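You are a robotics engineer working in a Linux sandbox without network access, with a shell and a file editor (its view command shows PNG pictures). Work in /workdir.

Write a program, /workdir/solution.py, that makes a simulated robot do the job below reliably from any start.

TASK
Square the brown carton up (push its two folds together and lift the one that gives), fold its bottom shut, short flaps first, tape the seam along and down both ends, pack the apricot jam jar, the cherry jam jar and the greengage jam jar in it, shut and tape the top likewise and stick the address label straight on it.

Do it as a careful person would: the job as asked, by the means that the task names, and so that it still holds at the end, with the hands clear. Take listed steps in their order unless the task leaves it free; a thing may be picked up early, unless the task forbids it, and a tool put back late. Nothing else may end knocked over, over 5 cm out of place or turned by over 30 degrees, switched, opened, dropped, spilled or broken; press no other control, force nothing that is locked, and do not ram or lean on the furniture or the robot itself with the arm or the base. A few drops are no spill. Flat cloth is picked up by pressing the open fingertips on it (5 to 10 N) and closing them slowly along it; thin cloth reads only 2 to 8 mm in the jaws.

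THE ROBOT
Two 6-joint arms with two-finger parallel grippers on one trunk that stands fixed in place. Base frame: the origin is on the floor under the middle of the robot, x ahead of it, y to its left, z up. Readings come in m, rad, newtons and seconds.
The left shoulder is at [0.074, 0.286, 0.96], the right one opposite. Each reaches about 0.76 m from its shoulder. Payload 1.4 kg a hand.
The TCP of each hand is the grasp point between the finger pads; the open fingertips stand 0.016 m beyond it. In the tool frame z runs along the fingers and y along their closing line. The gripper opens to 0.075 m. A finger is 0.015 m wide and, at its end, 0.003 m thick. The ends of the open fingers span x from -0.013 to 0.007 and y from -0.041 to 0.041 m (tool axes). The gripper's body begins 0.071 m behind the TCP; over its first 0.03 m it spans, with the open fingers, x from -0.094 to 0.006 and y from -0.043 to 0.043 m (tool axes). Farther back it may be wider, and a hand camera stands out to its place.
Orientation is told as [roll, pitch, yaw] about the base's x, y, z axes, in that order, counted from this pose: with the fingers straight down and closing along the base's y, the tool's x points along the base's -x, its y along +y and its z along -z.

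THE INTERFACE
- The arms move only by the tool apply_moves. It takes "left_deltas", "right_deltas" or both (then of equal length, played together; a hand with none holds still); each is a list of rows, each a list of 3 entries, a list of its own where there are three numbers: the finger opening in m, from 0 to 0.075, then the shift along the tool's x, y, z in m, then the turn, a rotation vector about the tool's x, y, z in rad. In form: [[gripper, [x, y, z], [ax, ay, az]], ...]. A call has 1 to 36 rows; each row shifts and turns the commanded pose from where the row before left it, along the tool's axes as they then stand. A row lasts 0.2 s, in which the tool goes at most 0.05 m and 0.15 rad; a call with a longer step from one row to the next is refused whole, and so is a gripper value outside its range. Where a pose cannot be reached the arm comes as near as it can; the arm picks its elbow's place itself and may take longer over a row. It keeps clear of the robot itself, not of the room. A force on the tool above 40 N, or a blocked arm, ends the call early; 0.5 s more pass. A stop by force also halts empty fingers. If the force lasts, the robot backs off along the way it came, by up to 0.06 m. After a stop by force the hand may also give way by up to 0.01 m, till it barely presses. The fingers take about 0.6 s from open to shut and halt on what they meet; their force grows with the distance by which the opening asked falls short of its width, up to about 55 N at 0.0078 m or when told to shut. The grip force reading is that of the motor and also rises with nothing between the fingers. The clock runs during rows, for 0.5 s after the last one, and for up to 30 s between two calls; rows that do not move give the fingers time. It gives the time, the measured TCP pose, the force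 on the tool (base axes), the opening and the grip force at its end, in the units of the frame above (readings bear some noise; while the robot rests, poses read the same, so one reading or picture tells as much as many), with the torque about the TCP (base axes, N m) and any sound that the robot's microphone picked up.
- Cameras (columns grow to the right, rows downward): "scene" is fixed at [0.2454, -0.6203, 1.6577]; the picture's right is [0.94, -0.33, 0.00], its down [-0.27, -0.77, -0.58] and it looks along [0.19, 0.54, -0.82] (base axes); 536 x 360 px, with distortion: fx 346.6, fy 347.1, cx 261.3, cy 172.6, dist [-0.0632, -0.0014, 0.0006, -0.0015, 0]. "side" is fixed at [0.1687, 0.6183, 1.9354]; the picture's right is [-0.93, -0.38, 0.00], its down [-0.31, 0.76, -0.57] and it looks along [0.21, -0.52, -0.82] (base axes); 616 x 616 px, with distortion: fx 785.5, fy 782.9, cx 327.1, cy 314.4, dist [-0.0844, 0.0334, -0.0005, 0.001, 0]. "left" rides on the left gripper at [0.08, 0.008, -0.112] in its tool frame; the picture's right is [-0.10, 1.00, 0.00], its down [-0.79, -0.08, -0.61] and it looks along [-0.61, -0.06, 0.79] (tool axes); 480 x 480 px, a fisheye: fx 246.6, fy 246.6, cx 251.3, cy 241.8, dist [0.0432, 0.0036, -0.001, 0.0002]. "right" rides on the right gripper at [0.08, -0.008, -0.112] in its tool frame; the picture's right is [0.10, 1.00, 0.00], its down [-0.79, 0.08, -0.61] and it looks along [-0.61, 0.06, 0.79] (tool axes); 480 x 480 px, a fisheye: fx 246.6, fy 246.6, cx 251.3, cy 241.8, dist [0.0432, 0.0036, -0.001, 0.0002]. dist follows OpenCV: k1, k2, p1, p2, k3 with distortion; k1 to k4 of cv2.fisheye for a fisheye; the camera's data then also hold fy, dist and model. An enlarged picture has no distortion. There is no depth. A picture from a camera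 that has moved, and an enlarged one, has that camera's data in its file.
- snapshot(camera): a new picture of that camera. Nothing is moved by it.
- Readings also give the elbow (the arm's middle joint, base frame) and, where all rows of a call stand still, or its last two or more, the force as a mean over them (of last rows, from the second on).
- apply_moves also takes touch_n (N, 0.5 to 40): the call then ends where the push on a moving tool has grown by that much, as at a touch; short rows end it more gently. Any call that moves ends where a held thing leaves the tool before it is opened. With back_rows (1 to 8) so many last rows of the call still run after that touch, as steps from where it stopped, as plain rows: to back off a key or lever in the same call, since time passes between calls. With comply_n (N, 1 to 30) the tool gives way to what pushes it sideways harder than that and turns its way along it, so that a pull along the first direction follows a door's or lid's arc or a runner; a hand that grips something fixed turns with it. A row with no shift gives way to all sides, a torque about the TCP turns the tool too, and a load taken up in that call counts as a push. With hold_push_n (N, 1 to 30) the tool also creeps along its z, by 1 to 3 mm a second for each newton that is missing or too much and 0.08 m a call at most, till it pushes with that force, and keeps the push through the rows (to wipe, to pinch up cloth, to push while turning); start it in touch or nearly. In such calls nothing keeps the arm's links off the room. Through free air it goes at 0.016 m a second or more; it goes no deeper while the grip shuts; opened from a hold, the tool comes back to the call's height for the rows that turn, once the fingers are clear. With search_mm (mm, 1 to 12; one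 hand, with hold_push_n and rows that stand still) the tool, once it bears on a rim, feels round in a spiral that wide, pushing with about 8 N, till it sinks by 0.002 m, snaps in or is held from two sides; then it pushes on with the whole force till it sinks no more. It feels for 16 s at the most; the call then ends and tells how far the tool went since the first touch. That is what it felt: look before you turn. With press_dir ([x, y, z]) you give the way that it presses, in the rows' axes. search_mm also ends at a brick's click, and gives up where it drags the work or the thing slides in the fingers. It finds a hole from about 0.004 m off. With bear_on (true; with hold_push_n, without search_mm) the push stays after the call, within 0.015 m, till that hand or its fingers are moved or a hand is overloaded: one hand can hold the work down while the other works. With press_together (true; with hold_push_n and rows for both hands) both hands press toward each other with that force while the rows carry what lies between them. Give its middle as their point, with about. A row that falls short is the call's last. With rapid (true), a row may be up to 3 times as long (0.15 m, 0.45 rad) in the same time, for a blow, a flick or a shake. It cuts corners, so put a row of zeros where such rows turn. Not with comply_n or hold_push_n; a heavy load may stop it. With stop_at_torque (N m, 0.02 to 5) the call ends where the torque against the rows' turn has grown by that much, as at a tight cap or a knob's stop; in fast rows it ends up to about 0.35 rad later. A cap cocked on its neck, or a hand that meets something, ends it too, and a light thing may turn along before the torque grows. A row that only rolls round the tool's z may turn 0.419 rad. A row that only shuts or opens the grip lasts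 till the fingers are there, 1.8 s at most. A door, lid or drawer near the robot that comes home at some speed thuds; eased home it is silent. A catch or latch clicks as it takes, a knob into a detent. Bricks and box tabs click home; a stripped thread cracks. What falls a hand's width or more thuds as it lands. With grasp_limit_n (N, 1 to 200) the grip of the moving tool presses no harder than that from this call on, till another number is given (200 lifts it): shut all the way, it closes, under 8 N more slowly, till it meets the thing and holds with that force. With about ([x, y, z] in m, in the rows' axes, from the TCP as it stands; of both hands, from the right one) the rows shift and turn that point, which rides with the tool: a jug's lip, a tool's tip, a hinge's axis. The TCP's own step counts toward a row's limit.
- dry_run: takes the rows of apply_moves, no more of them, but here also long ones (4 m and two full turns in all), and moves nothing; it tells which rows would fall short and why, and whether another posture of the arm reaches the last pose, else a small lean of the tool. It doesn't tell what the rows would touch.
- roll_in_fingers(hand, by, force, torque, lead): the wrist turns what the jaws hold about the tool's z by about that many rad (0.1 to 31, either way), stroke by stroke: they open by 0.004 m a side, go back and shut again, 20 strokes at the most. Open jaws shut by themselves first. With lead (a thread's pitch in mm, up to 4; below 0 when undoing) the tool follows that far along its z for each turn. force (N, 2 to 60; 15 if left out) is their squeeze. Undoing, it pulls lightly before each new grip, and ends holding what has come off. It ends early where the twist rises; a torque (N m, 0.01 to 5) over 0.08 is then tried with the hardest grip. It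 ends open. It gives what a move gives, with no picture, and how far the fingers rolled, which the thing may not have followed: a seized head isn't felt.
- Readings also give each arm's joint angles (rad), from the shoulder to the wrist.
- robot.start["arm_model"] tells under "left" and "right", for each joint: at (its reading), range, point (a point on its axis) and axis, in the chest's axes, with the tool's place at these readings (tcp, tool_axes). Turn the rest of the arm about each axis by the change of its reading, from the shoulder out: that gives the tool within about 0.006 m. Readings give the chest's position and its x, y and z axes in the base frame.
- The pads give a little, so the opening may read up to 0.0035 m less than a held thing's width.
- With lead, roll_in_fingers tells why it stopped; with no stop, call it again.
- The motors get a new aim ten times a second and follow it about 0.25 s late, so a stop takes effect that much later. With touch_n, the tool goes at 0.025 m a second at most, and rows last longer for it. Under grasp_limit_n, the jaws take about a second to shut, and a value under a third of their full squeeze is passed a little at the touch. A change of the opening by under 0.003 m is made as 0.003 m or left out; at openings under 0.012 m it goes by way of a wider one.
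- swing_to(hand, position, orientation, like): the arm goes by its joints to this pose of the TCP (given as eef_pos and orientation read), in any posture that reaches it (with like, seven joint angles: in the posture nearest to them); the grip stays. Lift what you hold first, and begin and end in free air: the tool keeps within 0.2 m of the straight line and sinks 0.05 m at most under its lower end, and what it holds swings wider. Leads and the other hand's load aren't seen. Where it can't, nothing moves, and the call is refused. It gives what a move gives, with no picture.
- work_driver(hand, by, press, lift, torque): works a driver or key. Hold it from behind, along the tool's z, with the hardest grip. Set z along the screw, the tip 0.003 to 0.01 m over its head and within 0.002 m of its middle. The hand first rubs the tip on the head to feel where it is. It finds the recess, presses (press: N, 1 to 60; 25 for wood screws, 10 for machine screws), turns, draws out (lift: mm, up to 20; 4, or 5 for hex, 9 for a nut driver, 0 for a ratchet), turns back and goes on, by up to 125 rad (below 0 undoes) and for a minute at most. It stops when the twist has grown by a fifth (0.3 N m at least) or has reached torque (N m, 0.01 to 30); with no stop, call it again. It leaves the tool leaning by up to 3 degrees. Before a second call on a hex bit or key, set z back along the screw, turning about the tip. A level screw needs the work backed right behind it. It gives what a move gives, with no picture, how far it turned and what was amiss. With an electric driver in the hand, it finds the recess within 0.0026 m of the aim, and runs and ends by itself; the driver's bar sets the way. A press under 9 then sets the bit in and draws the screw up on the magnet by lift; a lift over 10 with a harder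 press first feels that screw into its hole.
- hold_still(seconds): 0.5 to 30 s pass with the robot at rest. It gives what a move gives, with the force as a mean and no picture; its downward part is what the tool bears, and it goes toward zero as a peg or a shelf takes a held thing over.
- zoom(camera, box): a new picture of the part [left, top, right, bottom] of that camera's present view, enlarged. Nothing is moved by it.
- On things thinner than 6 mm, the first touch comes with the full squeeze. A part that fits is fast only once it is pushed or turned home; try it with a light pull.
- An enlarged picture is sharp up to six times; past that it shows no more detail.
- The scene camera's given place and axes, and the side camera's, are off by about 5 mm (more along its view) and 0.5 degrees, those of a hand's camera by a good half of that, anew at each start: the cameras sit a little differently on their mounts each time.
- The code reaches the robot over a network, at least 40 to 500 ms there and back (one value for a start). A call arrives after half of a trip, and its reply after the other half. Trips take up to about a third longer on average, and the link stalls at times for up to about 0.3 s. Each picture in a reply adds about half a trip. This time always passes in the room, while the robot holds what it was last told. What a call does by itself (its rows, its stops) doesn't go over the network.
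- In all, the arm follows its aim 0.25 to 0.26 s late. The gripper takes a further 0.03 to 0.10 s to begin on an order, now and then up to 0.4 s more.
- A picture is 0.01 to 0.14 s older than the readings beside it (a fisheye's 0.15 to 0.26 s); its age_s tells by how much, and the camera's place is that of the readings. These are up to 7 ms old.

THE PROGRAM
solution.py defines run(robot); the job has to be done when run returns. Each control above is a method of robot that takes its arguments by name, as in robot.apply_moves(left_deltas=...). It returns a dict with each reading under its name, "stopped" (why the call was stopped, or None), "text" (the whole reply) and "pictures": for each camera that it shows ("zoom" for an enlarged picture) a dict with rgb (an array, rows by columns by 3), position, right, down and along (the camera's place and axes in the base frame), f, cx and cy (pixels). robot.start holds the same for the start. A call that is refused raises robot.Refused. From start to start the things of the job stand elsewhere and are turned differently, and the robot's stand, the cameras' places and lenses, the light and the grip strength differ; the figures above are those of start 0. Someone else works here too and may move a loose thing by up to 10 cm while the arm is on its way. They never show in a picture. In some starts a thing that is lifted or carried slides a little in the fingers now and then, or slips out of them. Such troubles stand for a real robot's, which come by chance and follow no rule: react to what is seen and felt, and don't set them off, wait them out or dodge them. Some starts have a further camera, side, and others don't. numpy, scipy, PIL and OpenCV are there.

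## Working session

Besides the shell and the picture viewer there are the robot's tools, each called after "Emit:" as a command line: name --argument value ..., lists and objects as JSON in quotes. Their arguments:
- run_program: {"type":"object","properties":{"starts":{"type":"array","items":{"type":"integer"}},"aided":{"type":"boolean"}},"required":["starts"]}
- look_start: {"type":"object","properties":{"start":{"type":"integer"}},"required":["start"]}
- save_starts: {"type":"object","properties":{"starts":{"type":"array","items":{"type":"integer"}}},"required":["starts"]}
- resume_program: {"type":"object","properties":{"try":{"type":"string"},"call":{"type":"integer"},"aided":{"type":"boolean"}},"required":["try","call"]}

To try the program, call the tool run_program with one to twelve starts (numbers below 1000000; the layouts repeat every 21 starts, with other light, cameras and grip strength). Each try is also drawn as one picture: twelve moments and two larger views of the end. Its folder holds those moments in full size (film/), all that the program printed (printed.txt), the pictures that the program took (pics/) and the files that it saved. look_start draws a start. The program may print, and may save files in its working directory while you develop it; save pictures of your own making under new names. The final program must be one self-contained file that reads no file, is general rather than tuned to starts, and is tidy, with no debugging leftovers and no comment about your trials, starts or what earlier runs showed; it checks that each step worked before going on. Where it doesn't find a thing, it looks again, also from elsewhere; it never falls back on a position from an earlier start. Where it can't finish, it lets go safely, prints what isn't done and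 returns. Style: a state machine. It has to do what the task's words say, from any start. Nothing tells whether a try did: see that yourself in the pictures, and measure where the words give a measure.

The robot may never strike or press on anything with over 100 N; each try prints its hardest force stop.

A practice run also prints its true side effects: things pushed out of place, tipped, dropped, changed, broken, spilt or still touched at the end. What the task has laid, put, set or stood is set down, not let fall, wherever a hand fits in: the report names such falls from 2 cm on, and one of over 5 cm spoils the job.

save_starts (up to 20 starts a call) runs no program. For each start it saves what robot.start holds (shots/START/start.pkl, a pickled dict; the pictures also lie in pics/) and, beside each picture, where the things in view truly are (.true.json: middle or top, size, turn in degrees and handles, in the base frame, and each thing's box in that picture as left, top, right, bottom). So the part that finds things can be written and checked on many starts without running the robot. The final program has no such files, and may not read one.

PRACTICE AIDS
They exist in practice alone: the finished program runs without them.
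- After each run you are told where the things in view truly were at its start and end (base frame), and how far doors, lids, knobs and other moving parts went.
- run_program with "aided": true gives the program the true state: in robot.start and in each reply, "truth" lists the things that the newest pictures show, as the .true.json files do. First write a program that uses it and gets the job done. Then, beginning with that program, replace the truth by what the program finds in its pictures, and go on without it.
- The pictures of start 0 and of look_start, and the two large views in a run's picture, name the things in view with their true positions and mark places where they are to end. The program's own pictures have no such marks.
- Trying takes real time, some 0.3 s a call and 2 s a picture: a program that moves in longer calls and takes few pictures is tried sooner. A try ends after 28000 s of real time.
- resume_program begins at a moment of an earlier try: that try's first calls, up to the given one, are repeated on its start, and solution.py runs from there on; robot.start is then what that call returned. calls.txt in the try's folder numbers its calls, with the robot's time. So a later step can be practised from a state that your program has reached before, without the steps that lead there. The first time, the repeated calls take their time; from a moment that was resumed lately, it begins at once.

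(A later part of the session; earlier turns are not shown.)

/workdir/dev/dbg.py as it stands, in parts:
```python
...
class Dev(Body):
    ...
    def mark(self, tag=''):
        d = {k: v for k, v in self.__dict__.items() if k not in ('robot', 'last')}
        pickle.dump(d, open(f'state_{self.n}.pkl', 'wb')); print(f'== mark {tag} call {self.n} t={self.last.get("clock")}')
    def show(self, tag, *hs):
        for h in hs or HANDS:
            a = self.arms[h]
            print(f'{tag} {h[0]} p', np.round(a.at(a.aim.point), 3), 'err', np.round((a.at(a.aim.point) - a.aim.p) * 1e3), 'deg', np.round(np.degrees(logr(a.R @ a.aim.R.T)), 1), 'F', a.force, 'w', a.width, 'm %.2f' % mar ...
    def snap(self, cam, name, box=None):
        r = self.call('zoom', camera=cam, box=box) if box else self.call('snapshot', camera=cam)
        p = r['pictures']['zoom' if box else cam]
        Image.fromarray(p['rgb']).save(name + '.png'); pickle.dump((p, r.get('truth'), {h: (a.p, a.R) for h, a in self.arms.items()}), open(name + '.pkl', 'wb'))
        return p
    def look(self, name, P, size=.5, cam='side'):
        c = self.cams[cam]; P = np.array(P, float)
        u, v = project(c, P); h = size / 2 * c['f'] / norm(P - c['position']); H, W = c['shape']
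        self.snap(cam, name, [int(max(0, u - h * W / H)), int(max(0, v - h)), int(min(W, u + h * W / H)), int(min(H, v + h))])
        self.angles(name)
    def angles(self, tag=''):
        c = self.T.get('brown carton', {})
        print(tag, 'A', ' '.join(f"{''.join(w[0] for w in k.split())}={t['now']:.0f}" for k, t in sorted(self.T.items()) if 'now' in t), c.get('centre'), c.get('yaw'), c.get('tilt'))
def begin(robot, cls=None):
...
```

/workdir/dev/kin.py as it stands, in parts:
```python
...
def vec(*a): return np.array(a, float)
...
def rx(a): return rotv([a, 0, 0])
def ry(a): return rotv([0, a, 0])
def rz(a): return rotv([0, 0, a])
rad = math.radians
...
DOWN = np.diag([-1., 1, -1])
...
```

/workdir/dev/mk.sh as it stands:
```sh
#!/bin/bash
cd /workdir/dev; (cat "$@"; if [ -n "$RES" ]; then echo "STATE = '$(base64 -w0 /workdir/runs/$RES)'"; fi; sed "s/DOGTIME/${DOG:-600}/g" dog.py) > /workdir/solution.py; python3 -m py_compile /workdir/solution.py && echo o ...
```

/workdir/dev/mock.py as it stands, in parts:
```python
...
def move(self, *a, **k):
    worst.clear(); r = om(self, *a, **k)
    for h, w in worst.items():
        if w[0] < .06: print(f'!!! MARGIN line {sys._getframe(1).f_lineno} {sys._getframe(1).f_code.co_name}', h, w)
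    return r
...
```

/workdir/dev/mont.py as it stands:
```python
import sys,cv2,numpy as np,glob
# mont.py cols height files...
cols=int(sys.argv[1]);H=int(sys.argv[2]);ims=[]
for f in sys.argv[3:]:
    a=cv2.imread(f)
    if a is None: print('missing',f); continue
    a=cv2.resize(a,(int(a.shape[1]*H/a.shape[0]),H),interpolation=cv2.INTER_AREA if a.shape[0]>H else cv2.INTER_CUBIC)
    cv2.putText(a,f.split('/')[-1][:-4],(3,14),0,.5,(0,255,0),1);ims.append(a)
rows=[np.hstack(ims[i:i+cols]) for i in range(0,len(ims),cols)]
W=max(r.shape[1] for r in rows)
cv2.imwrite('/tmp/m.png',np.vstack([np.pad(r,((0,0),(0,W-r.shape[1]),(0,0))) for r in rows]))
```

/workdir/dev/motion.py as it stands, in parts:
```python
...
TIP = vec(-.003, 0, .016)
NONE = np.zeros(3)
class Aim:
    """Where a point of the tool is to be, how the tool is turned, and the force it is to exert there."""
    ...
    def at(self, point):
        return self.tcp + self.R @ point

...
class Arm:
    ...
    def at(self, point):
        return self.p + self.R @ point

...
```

```bash
cd /workdir; python3 - <<'E'
import json,glob
for f in sorted(glob.glob('shots/0/pics/*.true.json')):
    d=json.load(open(f))
    if 'side' in f:
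        for t in d['things']: print({k:v for k,v in t.items() if k!='box'})
        print({k:v for k,v in d.items() if k!='things'})
E
cat runs/008_start0/solution.py 2>/dev/null | tail -60
```

```text
{'name': 'brown carton', 'centre': [0.526, 0.044, 0.742], 'size': [0.21, 0.096, 0.004], 'yaw': -85.0, 'tilt': 0, 'foot_top_z': [0.74, 0.744]}
{'name': 'apricot jam jar', 'centre': [0.411, -0.336, 0.782], 'size': [0.052, 0.052, 0.06], 'yaw': -78.0, 'tilt': 0, 'foot_top_z': [0.752, 0.812]}
{'name': 'brown carton inside', 'top': [0.484, 0.04, 0.819], 'size': [0.198, 0.138], 'yaw': -85.0}
{'name': 'cherry jam jar', 'centre': [0.433, -0.443, 0.782], 'size': [0.052, 0.052, 0.06], 'yaw': -78.0, 'tilt': 0, 'foot_top_z': [0.752, 0.812]}
{'name': 'greengage jam jar', 'centre': [0.505, -0.372, 0.782], 'size': [0.052, 0.052, 0.06], 'yaw': -78.0, 'tilt': 0, 'foot_top_z': [0.752, 0.812]}
{'name': 'address label', 'centre': [0.41, 0.26, 0.815], 'size': [0.076, 0.114, 0.0], 'yaw': -100.0, 'tilt': 0, 'foot_top_z': [0.814, 0.816]}
{'name': 'brown carton left bottom flap', 'centre': [0.441, 0.066, 0.749], 'handles': [[0.414, 0.04, 0.749]], 'moves': 'turns', 'axis': [0.09, -1.0, 0.03], 'pivot': [0.479, 0.07, 0.749], 'now': 0.0, 'shut_open': [90.0, 0.0]}
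{'name': 'brown carton front bottom flap', 'centre': [0.44, 0.036, 0.742], 'handles': [[0.407, 0.067, 0.742]], 'moves': 'turns', 'axis': [-0.09, 1.0, 0.0], 'pivot': [0.478, 0.039, 0.742], 'now': 0.0, 'shut_open': [90.0, 0.0]}
{'name': 'label feeder', 'centre': [0.436, 0.255, 0.777], 'size': [0.12, 0.118, 0.075], 'yaw': -100.0, 'tilt': 0, 'foot_top_z': [0.74, 0.815]}
{'name': 'jam board', 'centre': [0.461, -0.381, 0.746], 'size': [0.2, 0.17, 0.012], 'yaw': -78.0, 'tilt': 0, 'foot_top_z': [0.74, 0.752]}
{'name': 'brown carton back bottom flap', 'centre': [0.454, -0.113, 0.751], 'handles': [[0.427, -0.15, 0.751]], 'moves': 'turns', 'axis': [0.09, -1.0, 0.0], 'pivot': [0.492, -0.11, 0.751], 'now': 0.0, 'shut_open': [90.0, 0.0]}
{'name': 'brown carton left wall', 'centre': [0.523, 0.074, 0.749], 'moves': 'turns', 'axis': [-1.0, -0.09, 0.0], 'pivot': [0.53, -0.001, 0.749], 'now': 2.0, 'shut_open': [90.0, 0.0]}
{'name': 'brown carton right bottom flap', 'centre': [0.46, -0.143, 0.744], 'handles': [[0.429, -0.122, 0.743]], 'moves': 'turns', 'axis': [-0.09, 1.0, -0.03], 'pivot': [0.498, -0.14, 0.744], 'now': -0.0, 'shut_open': [90.0, 0.0]}
{'name': 'brown carton back wall', 'centre': [0.54, -0.106, 0.751], 'moves': 'turns', 'axis': [-1.0, -0.09, 0.0], 'pivot': [0.549, -0.21, 0.748], 'now': 178.0, 'shut_open': [90.0, 0.0]}
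{'name': 'brown carton left top flap', 'centre': [0.605, 0.081, 0.749], 'handles': [[0.635, 0.084, 0.749]], 'moves': 'turns', 'axis': [-0.09, 1.0, -0.03], 'pivot': [0.567, 0.078, 0.749], 'now': 0.0, 'shut_open': [90.0, 0.0]}
{'name': 'brown carton front top flap', 'centre': [0.612, 0.052, 0.742], 'handles': [[0.642, 0.054, 0.742]], 'moves': 'turns', 'axis': [0.09, -1.0, 0.0], 'pivot': [0.574, 0.048, 0.742], 'now': 0.0, 'shut_open': [90.0, 0.0]}
{'time_s': 0.0}
        print(tag, 'A', ' '.join(f"{''.join(w[0] for w in k.split())}={t['now']:.0f}" for k, t in sorted(self.T.items()) if 'now' in t), c.get('centre'), c.get('yaw'), c.get('tilt'))
def begin(robot, cls=None):
    b = (cls or Dev)(robot); b.last = robot.start
    if STATE:
        import io
        class U(pickle.Unpickler):
            def find_class(s, m, n): return globals()[n] if n in globals() and not m.startswith('numpy') else super().find_class(m, n)
        b.__dict__.update(U(io.BytesIO(base64.b64decode(STATE))).load())
    else:
        b.cams = {k: {**{a: v for a, v in p.items() if a != 'rgb'}, 'shape': p['rgb'].shape[:2]} for k, p in robot.start['pictures'].items()}
        b.T = b.T0 = {t['name'].replace('brown carton ', ''): t for t in robot.start.get('truth', [])}
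    return b
def run(robot):
    b = begin(robot); T = b.T
    c = vec(*T['brown carton']['centre']); yaw = rad(T['brown carton']['yaw'])
    e = vec(math.cos(yaw), math.sin(yaw), 0); Q = rz(yaw + math.pi/2)
    RL = lambda t: Q @ rx(-t) @ ry(-.2) @ DOWN
    RR = lambda t: Q @ rx(t) @ ry(-.3) @ DOWN
    c[2] = .74
    pl = c - e * .105; pr = c + e * .255
    L = lambda p, t, f=NONE: Aim(p, RL(t), 0, f, TIP)
    R = lambda p, t, f=NONE: Aim(p, RR(t), 0, f, TIP)
    b.move(left=[L(pl - e*.017 + Z*z, -.15) for z in (.15, .02)], right=[R(pr + e*.02 + Z*z, .3) for z in (.15, .02)])
    b.show('pre'); b.angles()
    b.move(left=L(pl - e*.017 - Z*.012, -.15), right=R(pr + e*.02 - Z*.012, .3), speed=.06); b.show('down')
    zl, zr = b.left.at(TIP)[2] - .74, b.right.at(TIP)[2] - .74
    pl = pl + Z*zl; pr = pr + Z*zr
    b.move(left=L(pl - e*.003, -.1, e*4), right=R(pr + e*.003 + Z*.001, .3, -e*4), speed=.05); b.show('in'); b.angles()
    b.look('a0', c + e*.07)
    b.mark()
    for k, a in enumerate((8, 16, 30, 50, 70, 90)):
        s = .15 * (1 - math.cos(rad(a)))
        l = pl - e*.003 + e*s*.6; r = pr + e*.003 - e*s*.4 + Z*(.15*math.sin(rad(a)) - .012*math.sin(rad(a)))
        d = unit(r - l)
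        b.move(left=L(l, -.1 + rad(a)*.45, d*4 - Z), right=R(r, .3 + rad(a)*.1, -d*4), speed=.06); b.show(f'a{a}'); b.angles('nopic')
        b.look(f'b{k}', c + e*.07)
    b.mark()
    b.move(right=R(r + e*.10 - Z*.03, .3), speed=.05); b.look('c0', c + e*.07)
    b.call('hold_still', seconds=4); b.look('c1', c + e*.07)


_run = run
def run(robot):
    import os, signal, threading, traceback
    def bark(*a):
        print('WATCHDOG', flush=True); traceback.print_stack(); raise SystemExit(1)
    try:
        signal.signal(signal.SIGALRM, bark); signal.alarm(300)
    except Exception as e:
        print('no alarm', e)
    t = threading.Timer(300 + 30, lambda: os._exit(3)); t.daemon = True; t.start()
    t0 = time.time()
    import sys, types
    if __name__ not in sys.modules or not hasattr(sys.modules[__name__], "Arm"):
        m = sys.modules.get(Arm.__module__) or sys.modules.setdefault(Arm.__module__, types.ModuleType(Arm.__module__))
        m.__dict__.update({k: v for k, v in globals().items() if isinstance(v, type) and v.__module__ == Arm.__module__})
    try:
        _run(robot)
    finally:
        t.cancel(); print('wall %.0f s' % (time.time() - t0))
```

```bash
cd /workdir/dev; cat > e1.py <<'E'
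def run(robot):
    b = begin(robot); T = b.T
    def ang(tag): print(tag, 'lw', b.T['left wall']['now'], b.T['brown carton']['centre'], b.T['brown carton']['tilt'])
    c = vec(*T['brown carton']['centre']); yaw = rad(T['brown carton']['yaw'])
    e = vec(math.cos(yaw), math.sin(yaw), 0); Q = rz(yaw + math.pi/2)
    RL = lambda t: Q @ rx(-t) @ ry(-.2) @ DOWN
    RR = lambda t: Q @ rx(t) @ ry(-.3) @ DOWN
    L = lambda p, t, f=NONE: Aim(p, RL(t), 0, f, TIP)
    R = lambda p, t, f=NONE: Aim(p, RR(t), 0, f, TIP)
    pl, pr = b.left.at(TIP), b.right.at(TIP)
    pl[2] = .741
    b.move(left=L(pl, .1, e*7 - Z*2), right=R(pr, .3, -e*8), speed=.04); b.show('8'); ang('')
    b.move(left=L(pl, .1, e*8 - Z*2), right=R(pr + Z*.02, .3, -e*9 + Z), speed=.04); b.show('lift'); ang('')
    for F in (12, 15, 18, 21, 24, 27):
        s = b.move(left=L(pl, .1, e*F - Z*3), right=R(pr + Z*.02, .3, -e*(F + 1) + Z*1.5), speed=.03, options=dict(comply_n=30)); b.show(f'F{F}'); ang('')
        if s or b.T['left wall']['now'] > 4: break
    b.look('c0', (pl + pr)/2); b.mark()
E
RES=008_start0/state_4.pkl DOG=200 ./mk.sh kin.py motion.py dbg.py e1.py; timeout 60 python3 mock.py 0 | tail -5
```

```text
ok
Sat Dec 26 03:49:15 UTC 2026
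 lw 2.0 [0.526, 0.044, 0.742] 0
 lw 2.0 [0.526, 0.044, 0.742] 0
== mark  call 13 t=11.8
wall 0 s
sim time 11.8
```

Emit:
resume_program --try "008_start0" --call 4 --aided true

```text
start 0: the program ran to its end; ended at 17 s after 7 calls; force stops 0; side effects: parcel right is still touched; parcel left is still touched; picture: runs/014_start0/film.png
truly, at the start (base frame, m): brown carton middle [0.526, 0.044, 0.742], turned -85.0 degrees; apricot jam jar middle [0.411, -0.336, 0.782], turned -78.0 degrees; brown carton inside top [0.484, 0.04, 0.819], turned -85.0 degrees; cherry jam jar middle [0.433, -0.443, 0.782], turned -78.0 degrees; greengage jam jar middle [0.505, -0.372, 0.782], turned -78.0 degrees; address label middle [0.41, 0.26, 0.815], turned -100.0 degrees; brown carton left bottom flap middle [0.441, 0.066, 0.749], turned to 0.0 degrees (shut 90.0, open 0.0); brown carton front bottom flap middle [0.44, 0.036, 0.742], turned to 0.0 degrees (shut 90.0, open 0.0); label feeder middle [0.436, 0.255, 0.777], turned -100.0 degrees; jam board middle [0.461, -0.381, 0.746], turned -78.0 degrees; brown carton back bottom flap middle [0.454, -0.113, 0.751], turned to 0.0 degrees (shut 90.0, open 0.0); brown carton left wall middle [0.523, 0.074, 0.749], turned to 2.0 degrees (shut 90.0, open 0.0); brown carton right bottom flap middle [0.46, -0.143, 0.744], turned to -0.0 degrees (shut 90.0, open 0.0); brown carton back wall middle [0.54, -0.106, 0.751], turned to 178.0 degrees (shut 90.0, open 0.0); brown carton left top flap middle [0.605, 0.081, 0.749], turned to 0.0 degrees (shut 90.0, open 0.0); brown carton front top flap middle [0.612, 0.052, 0.742], turned to 0.0 degrees (shut 90.0, open 0.0)
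truly, at the end (base frame, m): brown carton middle [0.53, 0.053, 0.75], turned -86.0 degrees; apricot jam jar middle [0.411, -0.336, 0.782], turned -78.0 degrees; brown carton inside top [0.488, 0.055, 0.827], turned -86.0 degrees; cherry jam jar middle [0.433, -0.443, 0.782], turned -78.0 degrees; greengage jam jar middle [0.505, -0.372, 0.782], turned -78.0 degrees; address label middle [0.41, 0.26, 0.815], turned -100.0 degrees; brown carton left wall middle [0.527, 0.084, 0.754], turned to 2.0 degrees (shut 90.0, open 0.0); brown carton right wall middle [0.544, -0.126, 0.765], turned to 2.0 degrees (shut 90.0, open 0.0); brown carton left bottom flap middle [0.445, 0.077, 0.755], turned to 0.0 degrees (shut 90.0, open 0.0); brown carton right bottom flap middle [0.462, -0.132, 0.766], turned to -0.0 degrees (shut 90.0, open 0.0); brown carton back wall middle [0.542, -0.095, 0.769], turned to 178.0 degrees (shut 90.0, open 0.0); label feeder middle [0.436, 0.255, 0.777], turned -100.0 degrees; brown carton left top flap middle [0.61, 0.09, 0.753], turned to -0.1 degrees (shut 90.0, open 0.0); brown carton front bottom flap middle [0.444, 0.047, 0.751], turned to 0.0 degrees (shut 90.0, open 0.0); brown carton back bottom flap middle [0.455, -0.102, 0.77], turned to 0.0 degrees (shut 90.0, open 0.0); brown carton back top flap middle [0.628, -0.088, 0.767], turned to 0.8 degrees (shut 90.0, open 0.0)
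truly, parts that move: brown carton left bottom flap turns from 90 (shut) to 0 (open) degrees: 0 at the start, 0 to 0 on the way, 0 at the end; brown carton front bottom flap turns from 90 (shut) to 0 (open) degrees: 0 at the start, 0 to 0 on the way, 0 at the end; brown carton back bottom flap turns from 90 (shut) to 0 (open) degrees: 0 at the start, 0 to 0 on the way, 0 at the end; brown carton left wall turns from 90 (shut) to 0 (open) degrees: 2 at the start, 2 to 2 on the way, 2 at the end; brown carton right bottom flap turns from 90 (shut) to 0 (open) degrees: -0 at the start, -0 to -0 on the way, -0 at the end; brown carton back wall turns from 90 (shut) to 0 (open) degrees: 178 at the start, 178 to 178 on the way, 178 at the end; brown carton left top flap turns from 90 (shut) to 0 (open) degrees: 0 at the start, -0.1 to 0 on the way, -0.1 at the end; brown carton front top flap turns from 90 (shut) to 0 (open) degrees: 0 at the start, 0 to 0.5 on the way, 0.5 at the end
8 l p [0.515 0.154 0.742] err [ 0. -0.  1.] deg [ 0.1 -0.1  0.1] F [1.6 6.  3.9] w 0.0 m 0.61
8 r p [ 0.547 -0.199  0.742] err [0. 3. 0.] deg [ 1.3 -0.   0.5] F [ 2.7 -8.8  1.1] w 0.0 m 0.65
 lw 2.0 [0.529, 0.053, 0.742] 0
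lift l p [0.515 0.154 0.742] err [ 0. -1.  1.] deg [-0.  -0.1 -0.4] F [1.9 5.3 2.5] w 0.0 m 0.61
lift r p [ 0.542 -0.199  0.756] err [-5.  4. -5.] deg [1.  1.1 0.4] F [ 0.6 -9.2 -2.2] w 0.0 m 0.63
 lw 2.0 [0.527, 0.053, 0.746] 2
F12 l p [0.515 0.152 0.742] err [ 0. -3.  1.] deg [-0.2 -0.1 -0.5] F [ 1.3 10.8  2. ] w 0.0 m 0.61
F12 r p [ 0.545 -0.197  0.764] err [-2.  6.  2.] deg [1.2 0.4 0.5] F [  1.2 -11.2  -0.8] w 0.0 m 0.63
 lw 2.0 [0.528, 0.053, 0.748] 3
F15 l p [0.515 0.151 0.742] err [ 0. -3.  1.] deg [-0.4 -0.2 -0.7] F [ 0.7 13.4  1.6] w 0.0 m 0.61
F15 r p [ 0.546 -0.195  0.765] err [-1.  7.  4.] deg [1.4 0.2 0.8] F [  2.2 -14.6  -0.6] w 0.0 m 0.63
 lw 2.0 [0.529, 0.053, 0.749] 3
F18 l p [0.515 0.15  0.743] err [ 0. -5.  2.] deg [-0.7 -0.3 -0.7] F [-0.5 16.   1.9] w 0.0 m 0.61
F18 r p [ 0.548 -0.194  0.767] err [1. 9. 6.] deg [ 1.5 -0.1  0.9] F [  1.7 -17.1  -0.7] w 0.0 m 0.63
 lw 2.0 [0.529, 0.054, 0.749] 4
[10] stopped in row 3 (left hand): the arm was blocked (hand on something outside); the commanded pose is now the measured one []
F21 l p [0.508 0.156 0.757] err [0. 0. 0.] deg [0. 0. 0.] F [-0.8  2.3  1.5] w 0.0 m 0.61
F21 r p [ 0.542 -0.204  0.781] err [0. 0. 0.] deg [0. 0. 0.] F [-0.4 -2.8 -1.1] w 0.0 m 0.61
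 lw 2.0 [0.53, 0.053, 0.75] 4
c0 A bbf=0 btf=1 bw=178 fbf=0 ftf=0 lbf=0 ltf=-0 lw=2 rbf=-0 [0.53, 0.053, 0.75] -86.0 4
== mark  call 11 t=None
wall 26 s
```

```bash
cd /workdir; ls runs/014_start0 runs/012_start0 runs/011_start0 runs/010_start0; python3 dev/mont.py 2 616 runs/014_start0/c0.png runs/014_start0/film/*11*.png 2>&1 | tail -1; ls runs/014_start0/film
```

```text
runs/010_start0:
V1l.pkl
V1l.png
V1r.pkl
V1r.png
V1s.pkl
V1s.png
V2l.pkl
V2l.png
V2r.pkl
V2r.png
V2s.pkl
V2s.png
V3l.pkl
V3l.png
V3r.pkl
V3r.png
V3s.pkl
V3s.png
V4l.pkl
V4l.png
V4r.pkl
V4r.png
V4s.pkl
V4s.png
c0.pkl
c0.png
calls.txt
film
film.png
pics
printed.txt
solution.py
state_42.pkl

runs/011_start0:
a0.pkl
a0.png
a1.pkl
a1.png
a2.pkl
a2.png
b0.pkl
b0.png
calls.txt
film
film.png
pics
printed.txt
solution.py
state_10.pkl
state_15.pkl

runs/012_start0:
a0.pkl
a0.png
a1.pkl
a1.png
a2.pkl
a2.png
b0.pkl
b0.png
calls.txt
film
film.png
pics
printed.txt
solution.py
state_10.pkl
state_15.pkl

runs/014_start0:
c0.pkl
c0.png
calls.txt
film
film.png
pics
printed.txt
solution.py
state_11.pkl
00_0s.png
01_0s.png
02_6s.png
03_6s.png
04_6s.png
05_11s.png
06_11s.png
07_17s.png
08_17s.png
09_17s.png
10_17s.png
11_17s.png
```

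```bash
cd /workdir; python3 dev/mont.py 3 500 runs/014_start0/c0.png runs/010_start0/V1l.png runs/010_start0/V1r.png runs/012_start0/a0.png runs/012_start0/a1.png runs/012_start0/a2.png
```

```text
(no output)
```

View /tmp/m.png

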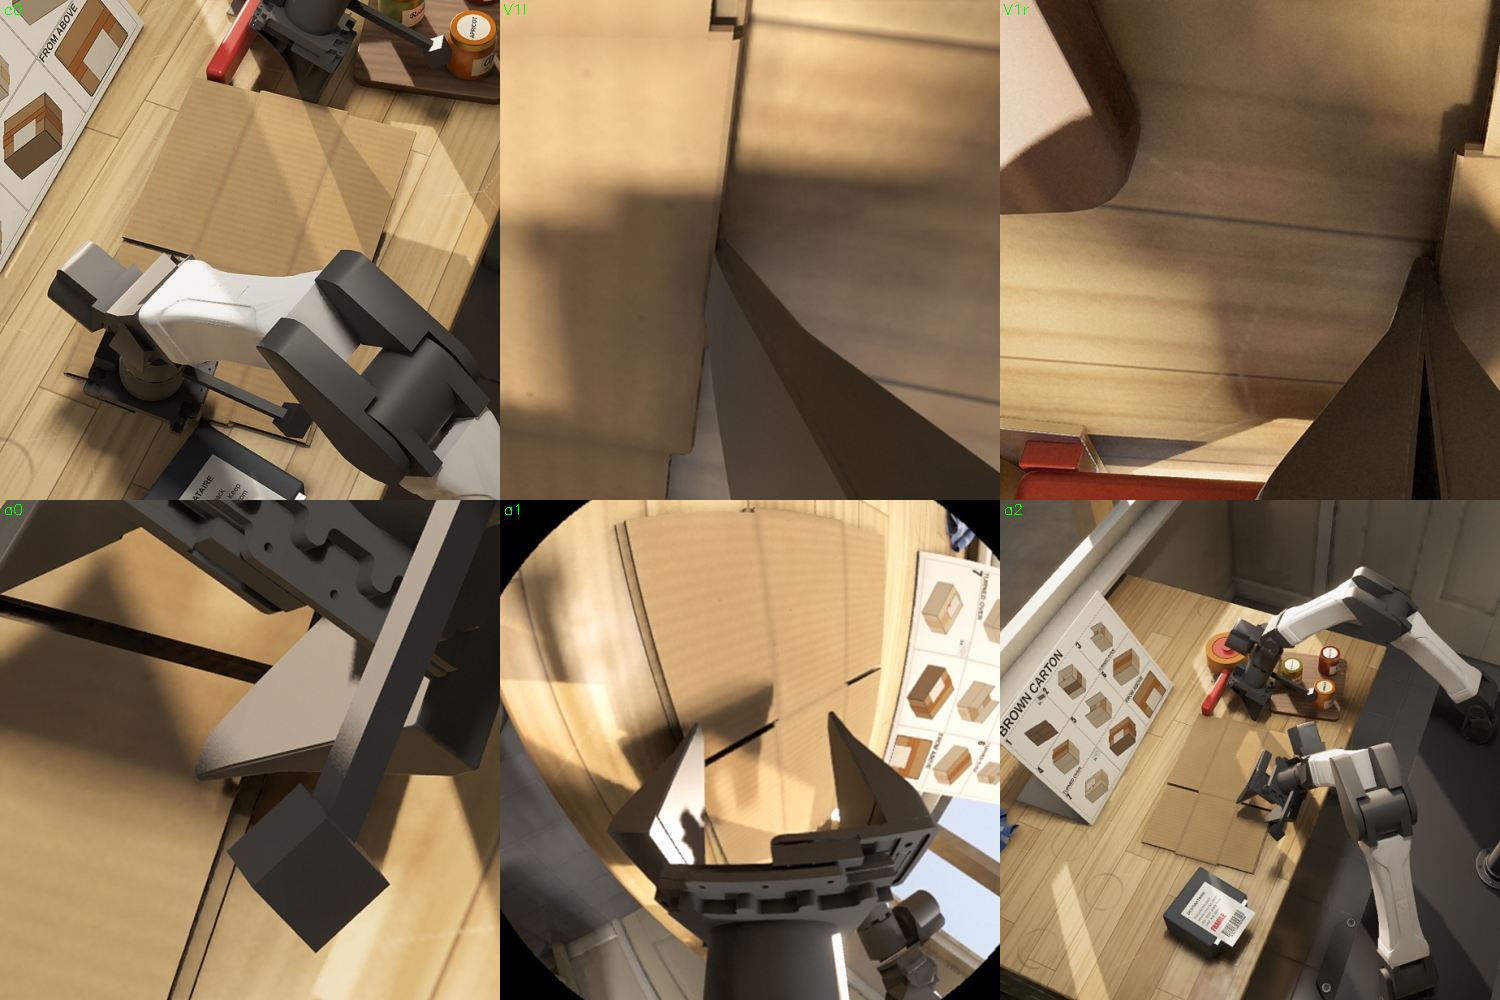

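```bash
cd /workdir/dev; sed -i "s/={t\['now'\]:.0f}/={t['now']:.1f}/" dbg.py; cat > e1.py <<'E'
def run(robot):
    b = begin(robot); T = b.T
    c = vec(*T['brown carton']['centre']); yaw = rad(T['brown carton']['yaw']); c[2] = .74
    e = vec(math.cos(yaw), math.sin(yaw), 0); Q = rz(yaw + math.pi/2); n = -Q @ X
    A = c - e*.105
    P = lambda s, d, z: A + e*s + n*d + Z*z
    RL = Q @ ry(-.2) @ DOWN
    RR = lambda t: Q @ ry(-t) @ rz(math.pi/2) @ DOWN
    g = .05
    near = RR(0).T @ n; print(near)
    PAD = vec(-.003, np.sign(near[1])*g/2, .016)
    R = lambda d, z, t, s=.27: Aim(P(s, d, z), RR(t), g, point=PAD)
    L = lambda z, f=NONE: Aim(P(.09, 0, z), RL, .075, f, TIP)
    b.move(left=[L(.15), L(.03)], right=[R(.14, .15, .4), R(.14, .02, .4)])
    b.move(left=L(.008, -Z*6), right=R(.14, -.003, .4), speed=.05); b.show('down')
    b.move(right=R(.112, 0, .4), speed=.04); b.show('in'); b.angles()
    b.move(right=R(.112, .025, .4), speed=.04); b.show('up'); b.angles()
    b.snap('right', 'a0')
    b.move(right=[R(.105, .04, .4), R(.085, .045, .5)], speed=.05); b.show('up2'); b.angles()
    b.snap('right', 'a1'); b.look('a2', P(.2, .05, .03), .4)
    b.mark()
E
DOG=200 ./mk.sh kin.py motion.py dbg.py e1.py; timeout 60 python3 mock.py 0 | tail -8
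```

```text
ok
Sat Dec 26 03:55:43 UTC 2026
[0. 1. 0.]
!!! MARGIN line 319 run left (-0.08148953452963781, array([0.47, 1.22, 0.24, 1.51, 1.68, 0.55]), array([0.519, 0.058, 0.896]))
== mark  call 8 t=11.3
wall 0 s
sim time 11.3
```

Emit:
run_program --starts '[0]' --aided true

```text
start 0: the program ran to its end; ended at 12 s after 8 calls; force stops 0; side effects: parcel left is still touched; picture: runs/015_start0/film.png
truly, at the start (base frame, m): brown carton middle [0.526, 0.044, 0.742], turned -85.0 degrees; apricot jam jar middle [0.411, -0.336, 0.782], turned -78.0 degrees; brown carton inside top [0.484, 0.04, 0.819], turned -85.0 degrees; cherry jam jar middle [0.433, -0.443, 0.782], turned -78.0 degrees; greengage jam jar middle [0.505, -0.372, 0.782], turned -78.0 degrees; address label middle [0.41, 0.26, 0.815], turned -100.0 degrees; brown carton left bottom flap middle [0.441, 0.066, 0.749], turned to 0.0 degrees (shut 90.0, open 0.0); brown carton front bottom flap middle [0.44, 0.036, 0.742], turned to 0.0 degrees (shut 90.0, open 0.0); label feeder middle [0.436, 0.255, 0.777], turned -100.0 degrees; jam board middle [0.461, -0.381, 0.746], turned -78.0 degrees; brown carton back bottom flap middle [0.454, -0.113, 0.751], turned to 0.0 degrees (shut 90.0, open 0.0); brown carton left wall middle [0.523, 0.074, 0.749], turned to 2.0 degrees (shut 90.0, open 0.0); brown carton right bottom flap middle [0.46, -0.143, 0.744], turned to -0.0 degrees (shut 90.0, open 0.0); brown carton back wall middle [0.54, -0.106, 0.751], turned to 178.0 degrees (shut 90.0, open 0.0); brown carton left top flap middle [0.605, 0.081, 0.749], turned to 0.0 degrees (shut 90.0, open 0.0); brown carton front top flap middle [0.612, 0.052, 0.742],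 turned to 0.0 degrees (shut 90.0, open 0.0)
truly, at the end (base frame, m): brown carton middle [0.526, 0.044, 0.742], turned -85.0 degrees; apricot jam jar middle [0.411, -0.336, 0.782], turned -78.0 degrees; brown carton inside top [0.484, 0.04, 0.818], turned -85.0 degrees; cherry jam jar middle [0.433, -0.443, 0.782], turned -78.0 degrees; greengage jam jar middle [0.505, -0.372, 0.782], turned -78.0 degrees; address label middle [0.41, 0.26, 0.815], turned -100.0 degrees; brown carton left wall middle [0.523, 0.074, 0.748], turned to 2.0 degrees (shut 90.0, open 0.0); brown carton back bottom flap middle [0.454, -0.113, 0.752], turned to -1.3 degrees (shut 90.0, open 0.0); brown carton left bottom flap middle [0.441, 0.066, 0.748], turned to 0.0 degrees (shut 90.0, open 0.0); brown carton front bottom flap middle [0.44, 0.036, 0.742], turned to 0.0 degrees (shut 90.0, open 0.0); brown carton left top flap middle [0.605, 0.081, 0.748], turned to 0.0 degrees (shut 90.0, open 0.0); brown carton back wall middle [0.54, -0.106, 0.751], turned to 178.0 degrees (shut 90.0, open 0.0); brown carton front top flap middle [0.612, 0.052, 0.742], turned to 0.0 degrees (shut 90.0, open 0.0); brown carton back top flap middle [0.626, -0.098, 0.751], turned to 0.4 degrees (shut 90.0, open 0.0); label feeder middle [0.436, 0.255, 0.777], turned -100.0 degrees; jam board middle [0.461, -0.381, 0.746], turned -78.0 degrees
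truly, parts that move: brown carton left bottom flap turns from 90 (shut) to 0 (open) degrees: 0 at the start, 0 to 0 on the way, 0 at the end; brown carton front bottom flap turns from 90 (shut) to 0 (open) degrees: 0 at the start, 0 to 0 on the way, 0 at the end; brown carton back bottom flap turns from 90 (shut) to 0 (open) degrees: 0 at the start, -1.3 to 0.2 on the way, -1.3 at the end; brown carton left wall turns from 90 (shut) to 0 (open) degrees: 2 at the start, 2 to 2 on the way, 2 at the end; brown carton right bottom flap turns from 90 (shut) to 0 (open) degrees: -0 at the start, -0 to -0 on the way, -0 at the end; brown carton back wall turns from 90 (shut) to 0 (open) degrees: 178 at the start, 178 to 178 on the way, 178 at the end; brown carton left top flap turns from 90 (shut) to 0 (open) degrees: 0 at the start, 0 to 0 on the way, 0 at the end; brown carton front top flap turns from 90 (shut) to 0 (open) degrees: 0 at the start, 0 to 0 on the way, 0 at the end
[0. 1. 0.]
down l p [0.522 0.061 0.751] err [-2.  2.  3.] deg [-0.2  0.8  0. ] F [ 0.8  0.4 12.8] w 0.0748 m 0.16
down r p [ 0.401 -0.133  0.737] err [-0. -1.  0.] deg [-0.5  0.  -0. ] F [-1.4 -0.4  3.8] w 0.0499 m 0.96
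in l p [0.522 0.061 0.751] err [-2.  2.  3.] deg [-0.3  0.8 -0. ] F [ 0.5 -0.1 13.1] w 0.0748 m 0.16
in r p [ 0.423 -0.129  0.738] err [-6.  1. -2.] deg [-0.3  1.1  0.2] F [-2.1 -1.3  1.2] w 0.0502 m 0.94
 A bbf=0.2 btf=0.4 bw=178.0 fbf=0.0 ftf=0.0 lbf=0.0 ltf=0.0 lw=2.0 rbf=-0.0 [0.526, 0.044, 0.742] -85.0 0
up l p [0.522 0.061 0.751] err [-2.  2.  3.] deg [-0.4  0.9 -0.1] F [ 1.  -0.7 11.7] w 0.0748 m 0.16
up r p [ 0.428 -0.128  0.762] err [-1.  2. -3.] deg [0.6 0.9 0.3] F [ 0.1  0.2 -1.1] w 0.0499 m 0.94
 A bbf=-1.3 btf=0.4 bw=178.0 fbf=0.0 ftf=0.0 lbf=0.0 ltf=0.0 lw=2.0 rbf=-0.0 [0.526, 0.044, 0.742] -85.0 0
up2 l p [0.522 0.061 0.751] err [-2.  2.  3.] deg [-0.4  0.9 -0.1] F [ 0.9  0.  11.9] w 0.0748 m 0.16
up2 r p [ 0.454 -0.129  0.782] err [-1. -1. -3.] deg [-0.4  0.7 -0. ] F [ 1.9  1.5 -0.7] w 0.0499 m 0.92
 A bbf=-1.3 btf=0.4 bw=178.0 fbf=0.0 ftf=0.0 lbf=0.0 ltf=0.0 lw=2.0 [0.526, 0.044, 0.742] -85.0 0
a2 A bbf=-1.3 btf=0.4 bw=178.0 fbf=0.0 ftf=0.0 lbf=0.0 ltf=0.0 lw=2.0 [0.526, 0.044, 0.742] -85.0 0
== mark  call 8 t=None
wall 30 s
```

```bash
cd /workdir; python3 dev/mont.py 3 500 runs/015_start0/a0.png runs/015_start0/a1.png runs/015_start0/a2.png
```

```text
(no output)
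```

View /tmp/m.png

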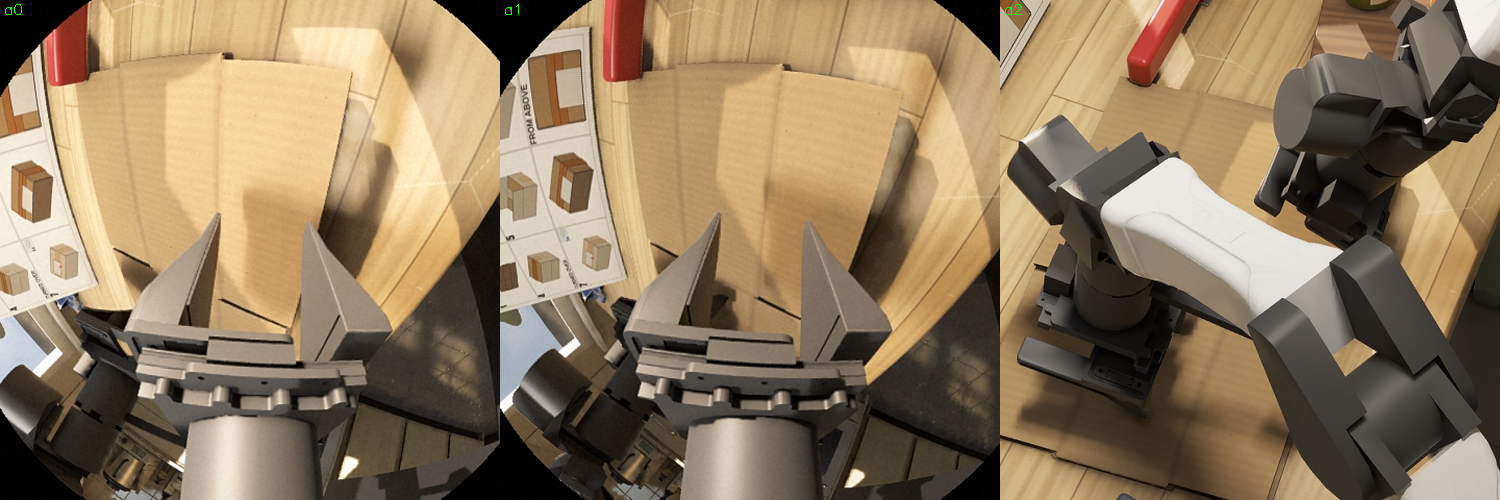

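```bash
cd /workdir/dev; cat > e1.py <<'E'
def run(robot):
    b = begin(robot); T = b.T
    c = vec(*T['brown carton']['centre']); yaw = rad(T['brown carton']['yaw']); c[2] = .74
    e = vec(math.cos(yaw), math.sin(yaw), 0); Q = rz(yaw + math.pi/2); n = -Q @ X
    A = c - e*.105
    P = lambda s, d, z: A + e*s + n*d + Z*z
    RL = Q @ ry(-.3) @ DOWN
    RR = lambda t: Q @ ry(-t) @ rz(math.pi/2) @ DOWN
    g = .075
    PAD = vec(-.003, g/2, .016)
    R = lambda d, z, t, f=0, s=.29: Aim(P(s, d, z), RR(t), g, -n*f, PAD)
    L = lambda z, f=NONE: Aim(P(.11, 0, z), RL, .075, f, TIP)
    b.move(left=[L(.12), L(.03)], right=[R(.14, .15, .22), R(.14, .02, .22)])
    b.move(left=L(.008, -Z*6), right=R(.14, -.001, .22), speed=.05); b.show('down')
    b.move(right=R(.124, 0, .22, 5), speed=.04); b.show('in'); b.angles()
    for a in (10, 20, 30):
        b.move(right=R(.048 + .076*math.cos(rad(a)), .076*math.sin(rad(a)), .22, 5 - a/15), speed=.04); b.show('up', 'right'); b.angles()
    b.snap('right', 'a1'); b.look('a2', P(.2, .05, .03), .4)
    b.mark()
E
DOG=200 ./mk.sh kin.py motion.py dbg.py e1.py; timeout 60 python3 mock.py 0 | tail -8
```

```text
ok
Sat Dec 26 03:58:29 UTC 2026
== mark  call 8 t=11.0
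wall 0 s
sim time 11.000000000000002
```

Emit:
run_program --starts '[0]' --aided true

```text
start 0: the program ran to its end; ended at 12 s after 8 calls; force stops 0; side effects: parcel left is still touched; picture: runs/016_start0/film.png
truly, at the start (base frame, m): brown carton middle [0.526, 0.044, 0.742], turned -85.0 degrees; apricot jam jar middle [0.411, -0.336, 0.782], turned -78.0 degrees; brown carton inside top [0.484, 0.04, 0.819], turned -85.0 degrees; cherry jam jar middle [0.433, -0.443, 0.782], turned -78.0 degrees; greengage jam jar middle [0.505, -0.372, 0.782], turned -78.0 degrees; address label middle [0.41, 0.26, 0.815], turned -100.0 degrees; brown carton left bottom flap middle [0.441, 0.066, 0.749], turned to 0.0 degrees (shut 90.0, open 0.0); brown carton front bottom flap middle [0.44, 0.036, 0.742], turned to 0.0 degrees (shut 90.0, open 0.0); label feeder middle [0.436, 0.255, 0.777], turned -100.0 degrees; jam board middle [0.461, -0.381, 0.746], turned -78.0 degrees; brown carton back bottom flap middle [0.454, -0.113, 0.751], turned to 0.0 degrees (shut 90.0, open 0.0); brown carton left wall middle [0.523, 0.074, 0.749], turned to 2.0 degrees (shut 90.0, open 0.0); brown carton right bottom flap middle [0.46, -0.143, 0.744], turned to -0.0 degrees (shut 90.0, open 0.0); brown carton back wall middle [0.54, -0.106, 0.751], turned to 178.0 degrees (shut 90.0, open 0.0); brown carton left top flap middle [0.605, 0.081, 0.749], turned to 0.0 degrees (shut 90.0, open 0.0); brown carton front top flap middle [0.612, 0.052, 0.742], turned to 0.0 degrees (shut 90.0, open 0.0)
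truly, at the end (base frame, m): brown carton middle [0.529, 0.043, 0.742], turned -83.0 degrees; apricot jam jar middle [0.411, -0.336, 0.782], turned -78.0 degrees; brown carton inside top [0.487, 0.038, 0.818], turned -83.0 degrees; cherry jam jar middle [0.433, -0.443, 0.782], turned -78.0 degrees; greengage jam jar middle [0.505, -0.372, 0.782], turned -78.0 degrees; address label middle [0.41, 0.26, 0.815], turned -100.0 degrees; brown carton left wall middle [0.526, 0.073, 0.748], turned to 2.0 degrees (shut 90.0, open 0.0); brown carton back bottom flap middle [0.461, -0.116, 0.751], turned to -0.6 degrees (shut 90.0, open 0.0); brown carton right bottom flap middle [0.469, -0.146, 0.744], turned to 0.0 degrees (shut 90.0, open 0.0); brown carton front bottom flap middle [0.443, 0.033, 0.742], turned to 0.1 degrees (shut 90.0, open 0.0); brown carton left bottom flap middle [0.444, 0.063, 0.748], turned to 0.0 degrees (shut 90.0, open 0.0); brown carton back wall middle [0.547, -0.106, 0.751], turned to 178.0 degrees (shut 90.0, open 0.0); brown carton left top flap middle [0.607, 0.082, 0.748], turned to 0.0 degrees (shut 90.0, open 0.0); brown carton front top flap middle [0.615, 0.053, 0.742], turned to 0.0 degrees (shut 90.0, open 0.0); brown carton back top flap middle [0.633, -0.096, 0.75], turned to 0.5 degrees (shut 90.0, open 0.0); label feeder middle [0.436, 0.255, 0.777], turned -100.0 degrees
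truly, parts that move: brown carton left bottom flap turns from 90 (shut) to 0 (open) degrees: 0 at the start, 0 to 0 on the way, 0 at the end; brown carton front bottom flap turns from 90 (shut) to 0 (open) degrees: 0 at the start, 0 to 0.1 on the way, 0.1 at the end; brown carton back bottom flap turns from 90 (shut) to 0 (open) degrees: 0 at the start, -3.3 to 0 on the way, -0.6 at the end; brown carton left wall turns from 90 (shut) to 0 (open) degrees: 2 at the start, 2 to 2 on the way, 2 at the end; brown carton right bottom flap turns from 90 (shut) to 0 (open) degrees: -0 at the start, -0 to -0 on the way, 0 at the end; brown carton back wall turns from 90 (shut) to 0 (open) degrees: 178 at the start, 178 to 178 on the way, 178 at the end; brown carton left top flap turns from 90 (shut) to 0 (open) degrees: 0 at the start, 0 to 0 on the way, 0 at the end; brown carton front top flap turns from 90 (shut) to 0 (open) degrees: 0 at the start, 0 to 0 on the way, 0 at the end
down l p [0.524 0.042 0.752] err [-3.  3.  4.] deg [0.1 1.  0.1] F [-0.4  0.9 14.2] w 0.0748 m 0.24
down r p [ 0.403 -0.153  0.738] err [ 1. -1. -1.] deg [-0.4  0.1 -0.1] F [-0.9 -0.6  2.7] w 0.0751 m 0.90
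in l p [0.526 0.041 0.753] err [-0.  2.  5.] deg [-0.2  0.4  0.2] F [-0.7  0.3 12.1] w 0.0748 m 0.24
in r p [ 0.429 -0.149  0.743] err [10.  2.  3.] deg [ 0.4 -2.3 -0.1] F [-5.8 -3.   0.1] w 0.0751 m 0.89
 A bbf=-0.4 btf=0.5 bw=178.0 fbf=0.1 ftf=0.0 lbf=0.0 ltf=0.0 lw=2.0 rbf=0.0 [0.528, 0.043, 0.742] -84.0 0
up r p [ 0.43  -0.149  0.748] err [10.  2. -5.] deg [ 0.2 -2.  -0. ] F [-2.7  0.4 -2.7] w 0.0751 m 0.89
 A bbf=-3.3 btf=0.5 bw=178.0 fbf=0.1 ftf=0.0 lbf=0.0 ltf=0.0 lw=2.0 rbf=0.0 [0.529, 0.043, 0.742] -84.0 0
up r p [ 0.442 -0.146  0.768] err [19.  5.  2.] deg [ 1.  -3.7  0.2] F [ 0.4  0.8 -0.7] w 0.0751 m 0.88
 A bbf=-0.6 btf=0.5 bw=178.0 fbf=0.1 ftf=0.0 lbf=0.0 ltf=0.0 lw=2.0 rbf=0.0 [0.529, 0.043, 0.742] -83.0 0
up r p [ 0.452 -0.142  0.78 ] err [23.  8.  2.] deg [ 1.4 -4.6  0.5] F [ 0.3  0.5 -0.9] w 0.0751 m 0.88
 A bbf=-0.6 btf=0.5 bw=178.0 fbf=0.1 ftf=0.0 lbf=0.0 ltf=0.0 lw=2.0 rbf=0.0 [0.529, 0.043, 0.742] -83.0 0
a2 A bbf=-0.6 btf=0.5 bw=178.0 fbf=0.1 ftf=0.0 lbf=0.0 ltf=0.0 lw=2.0 rbf=0.0 [0.529, 0.043, 0.742] -83.0 0
== mark  call 8 t=None
wall 26 s
```

```bash
cd /workdir/dev; cat > e1.py <<'E'
def run(robot):
    b = begin(robot); T = b.T
    c = vec(*T['brown carton']['centre']); yaw = rad(T['brown carton']['yaw']); c[2] = .74
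    e = vec(math.cos(yaw), math.sin(yaw), 0); Q = rz(yaw + math.pi/2); n = -Q @ X
    A = c - e*.105
    P = lambda s, d, z: A + e*s + n*d + Z*z
    RL = Q @ ry(-.3) @ DOWN
    RR = lambda t: Q @ ry(-t) @ rz(math.pi/2) @ DOWN
    g = .0
    R = lambda d, z, t, f=NONE, s=.28: Aim(P(s, d, z), RR(t), g, f, TIP)
    L = lambda z, f=NONE: Aim(P(.125, 0, z), RL, .075, f, TIP)
    b.move(left=[L(.12), L(.03)], right=[R(.14, .15, .35), R(.14, .02, .35)])
    b.move(left=L(.008, -Z*6), right=R(.14, -.001, .35, -Z), speed=.05); b.show('down')
    b.move(right=R(.126, -.001, .35, -n*3.5 - Z*2), speed=.04); b.show('in', 'right'); b.angles()
    b.mark()
    for z in (.005, .01, .015):
        b.move(right=R(.125, z, .35 + z*10, -n*3.5), speed=.04); b.show('up', 'right'); b.angles()
    b.snap('right', 'a0')
    b.move(right=R(.118, .025, .8, -n*2), speed=.04); b.show('up', 'right'); b.angles()
    b.move(right=R(.09, .03, .8), speed=.04); b.show('up', 'right'); b.angles()
    b.snap('right', 'a1'); b.look('a2', P(.2, .05, .03), .4)
    b.mark()
E
DOG=200 ./mk.sh kin.py motion.py dbg.py e1.py; timeout 60 python3 mock.py 0 | tail -8
```

```text
ok
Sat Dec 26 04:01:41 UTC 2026
!!! MARGIN line 317 run left (0.0028185396344415636, array([0.55, 1.24, 0.31, 1.35, 1.75, 0.61]), array([0.52 , 0.023, 0.867]))
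== mark  call 3 t=7.1
== mark  call 11 t=16.0
wall 0 s
sim time 16.0
```

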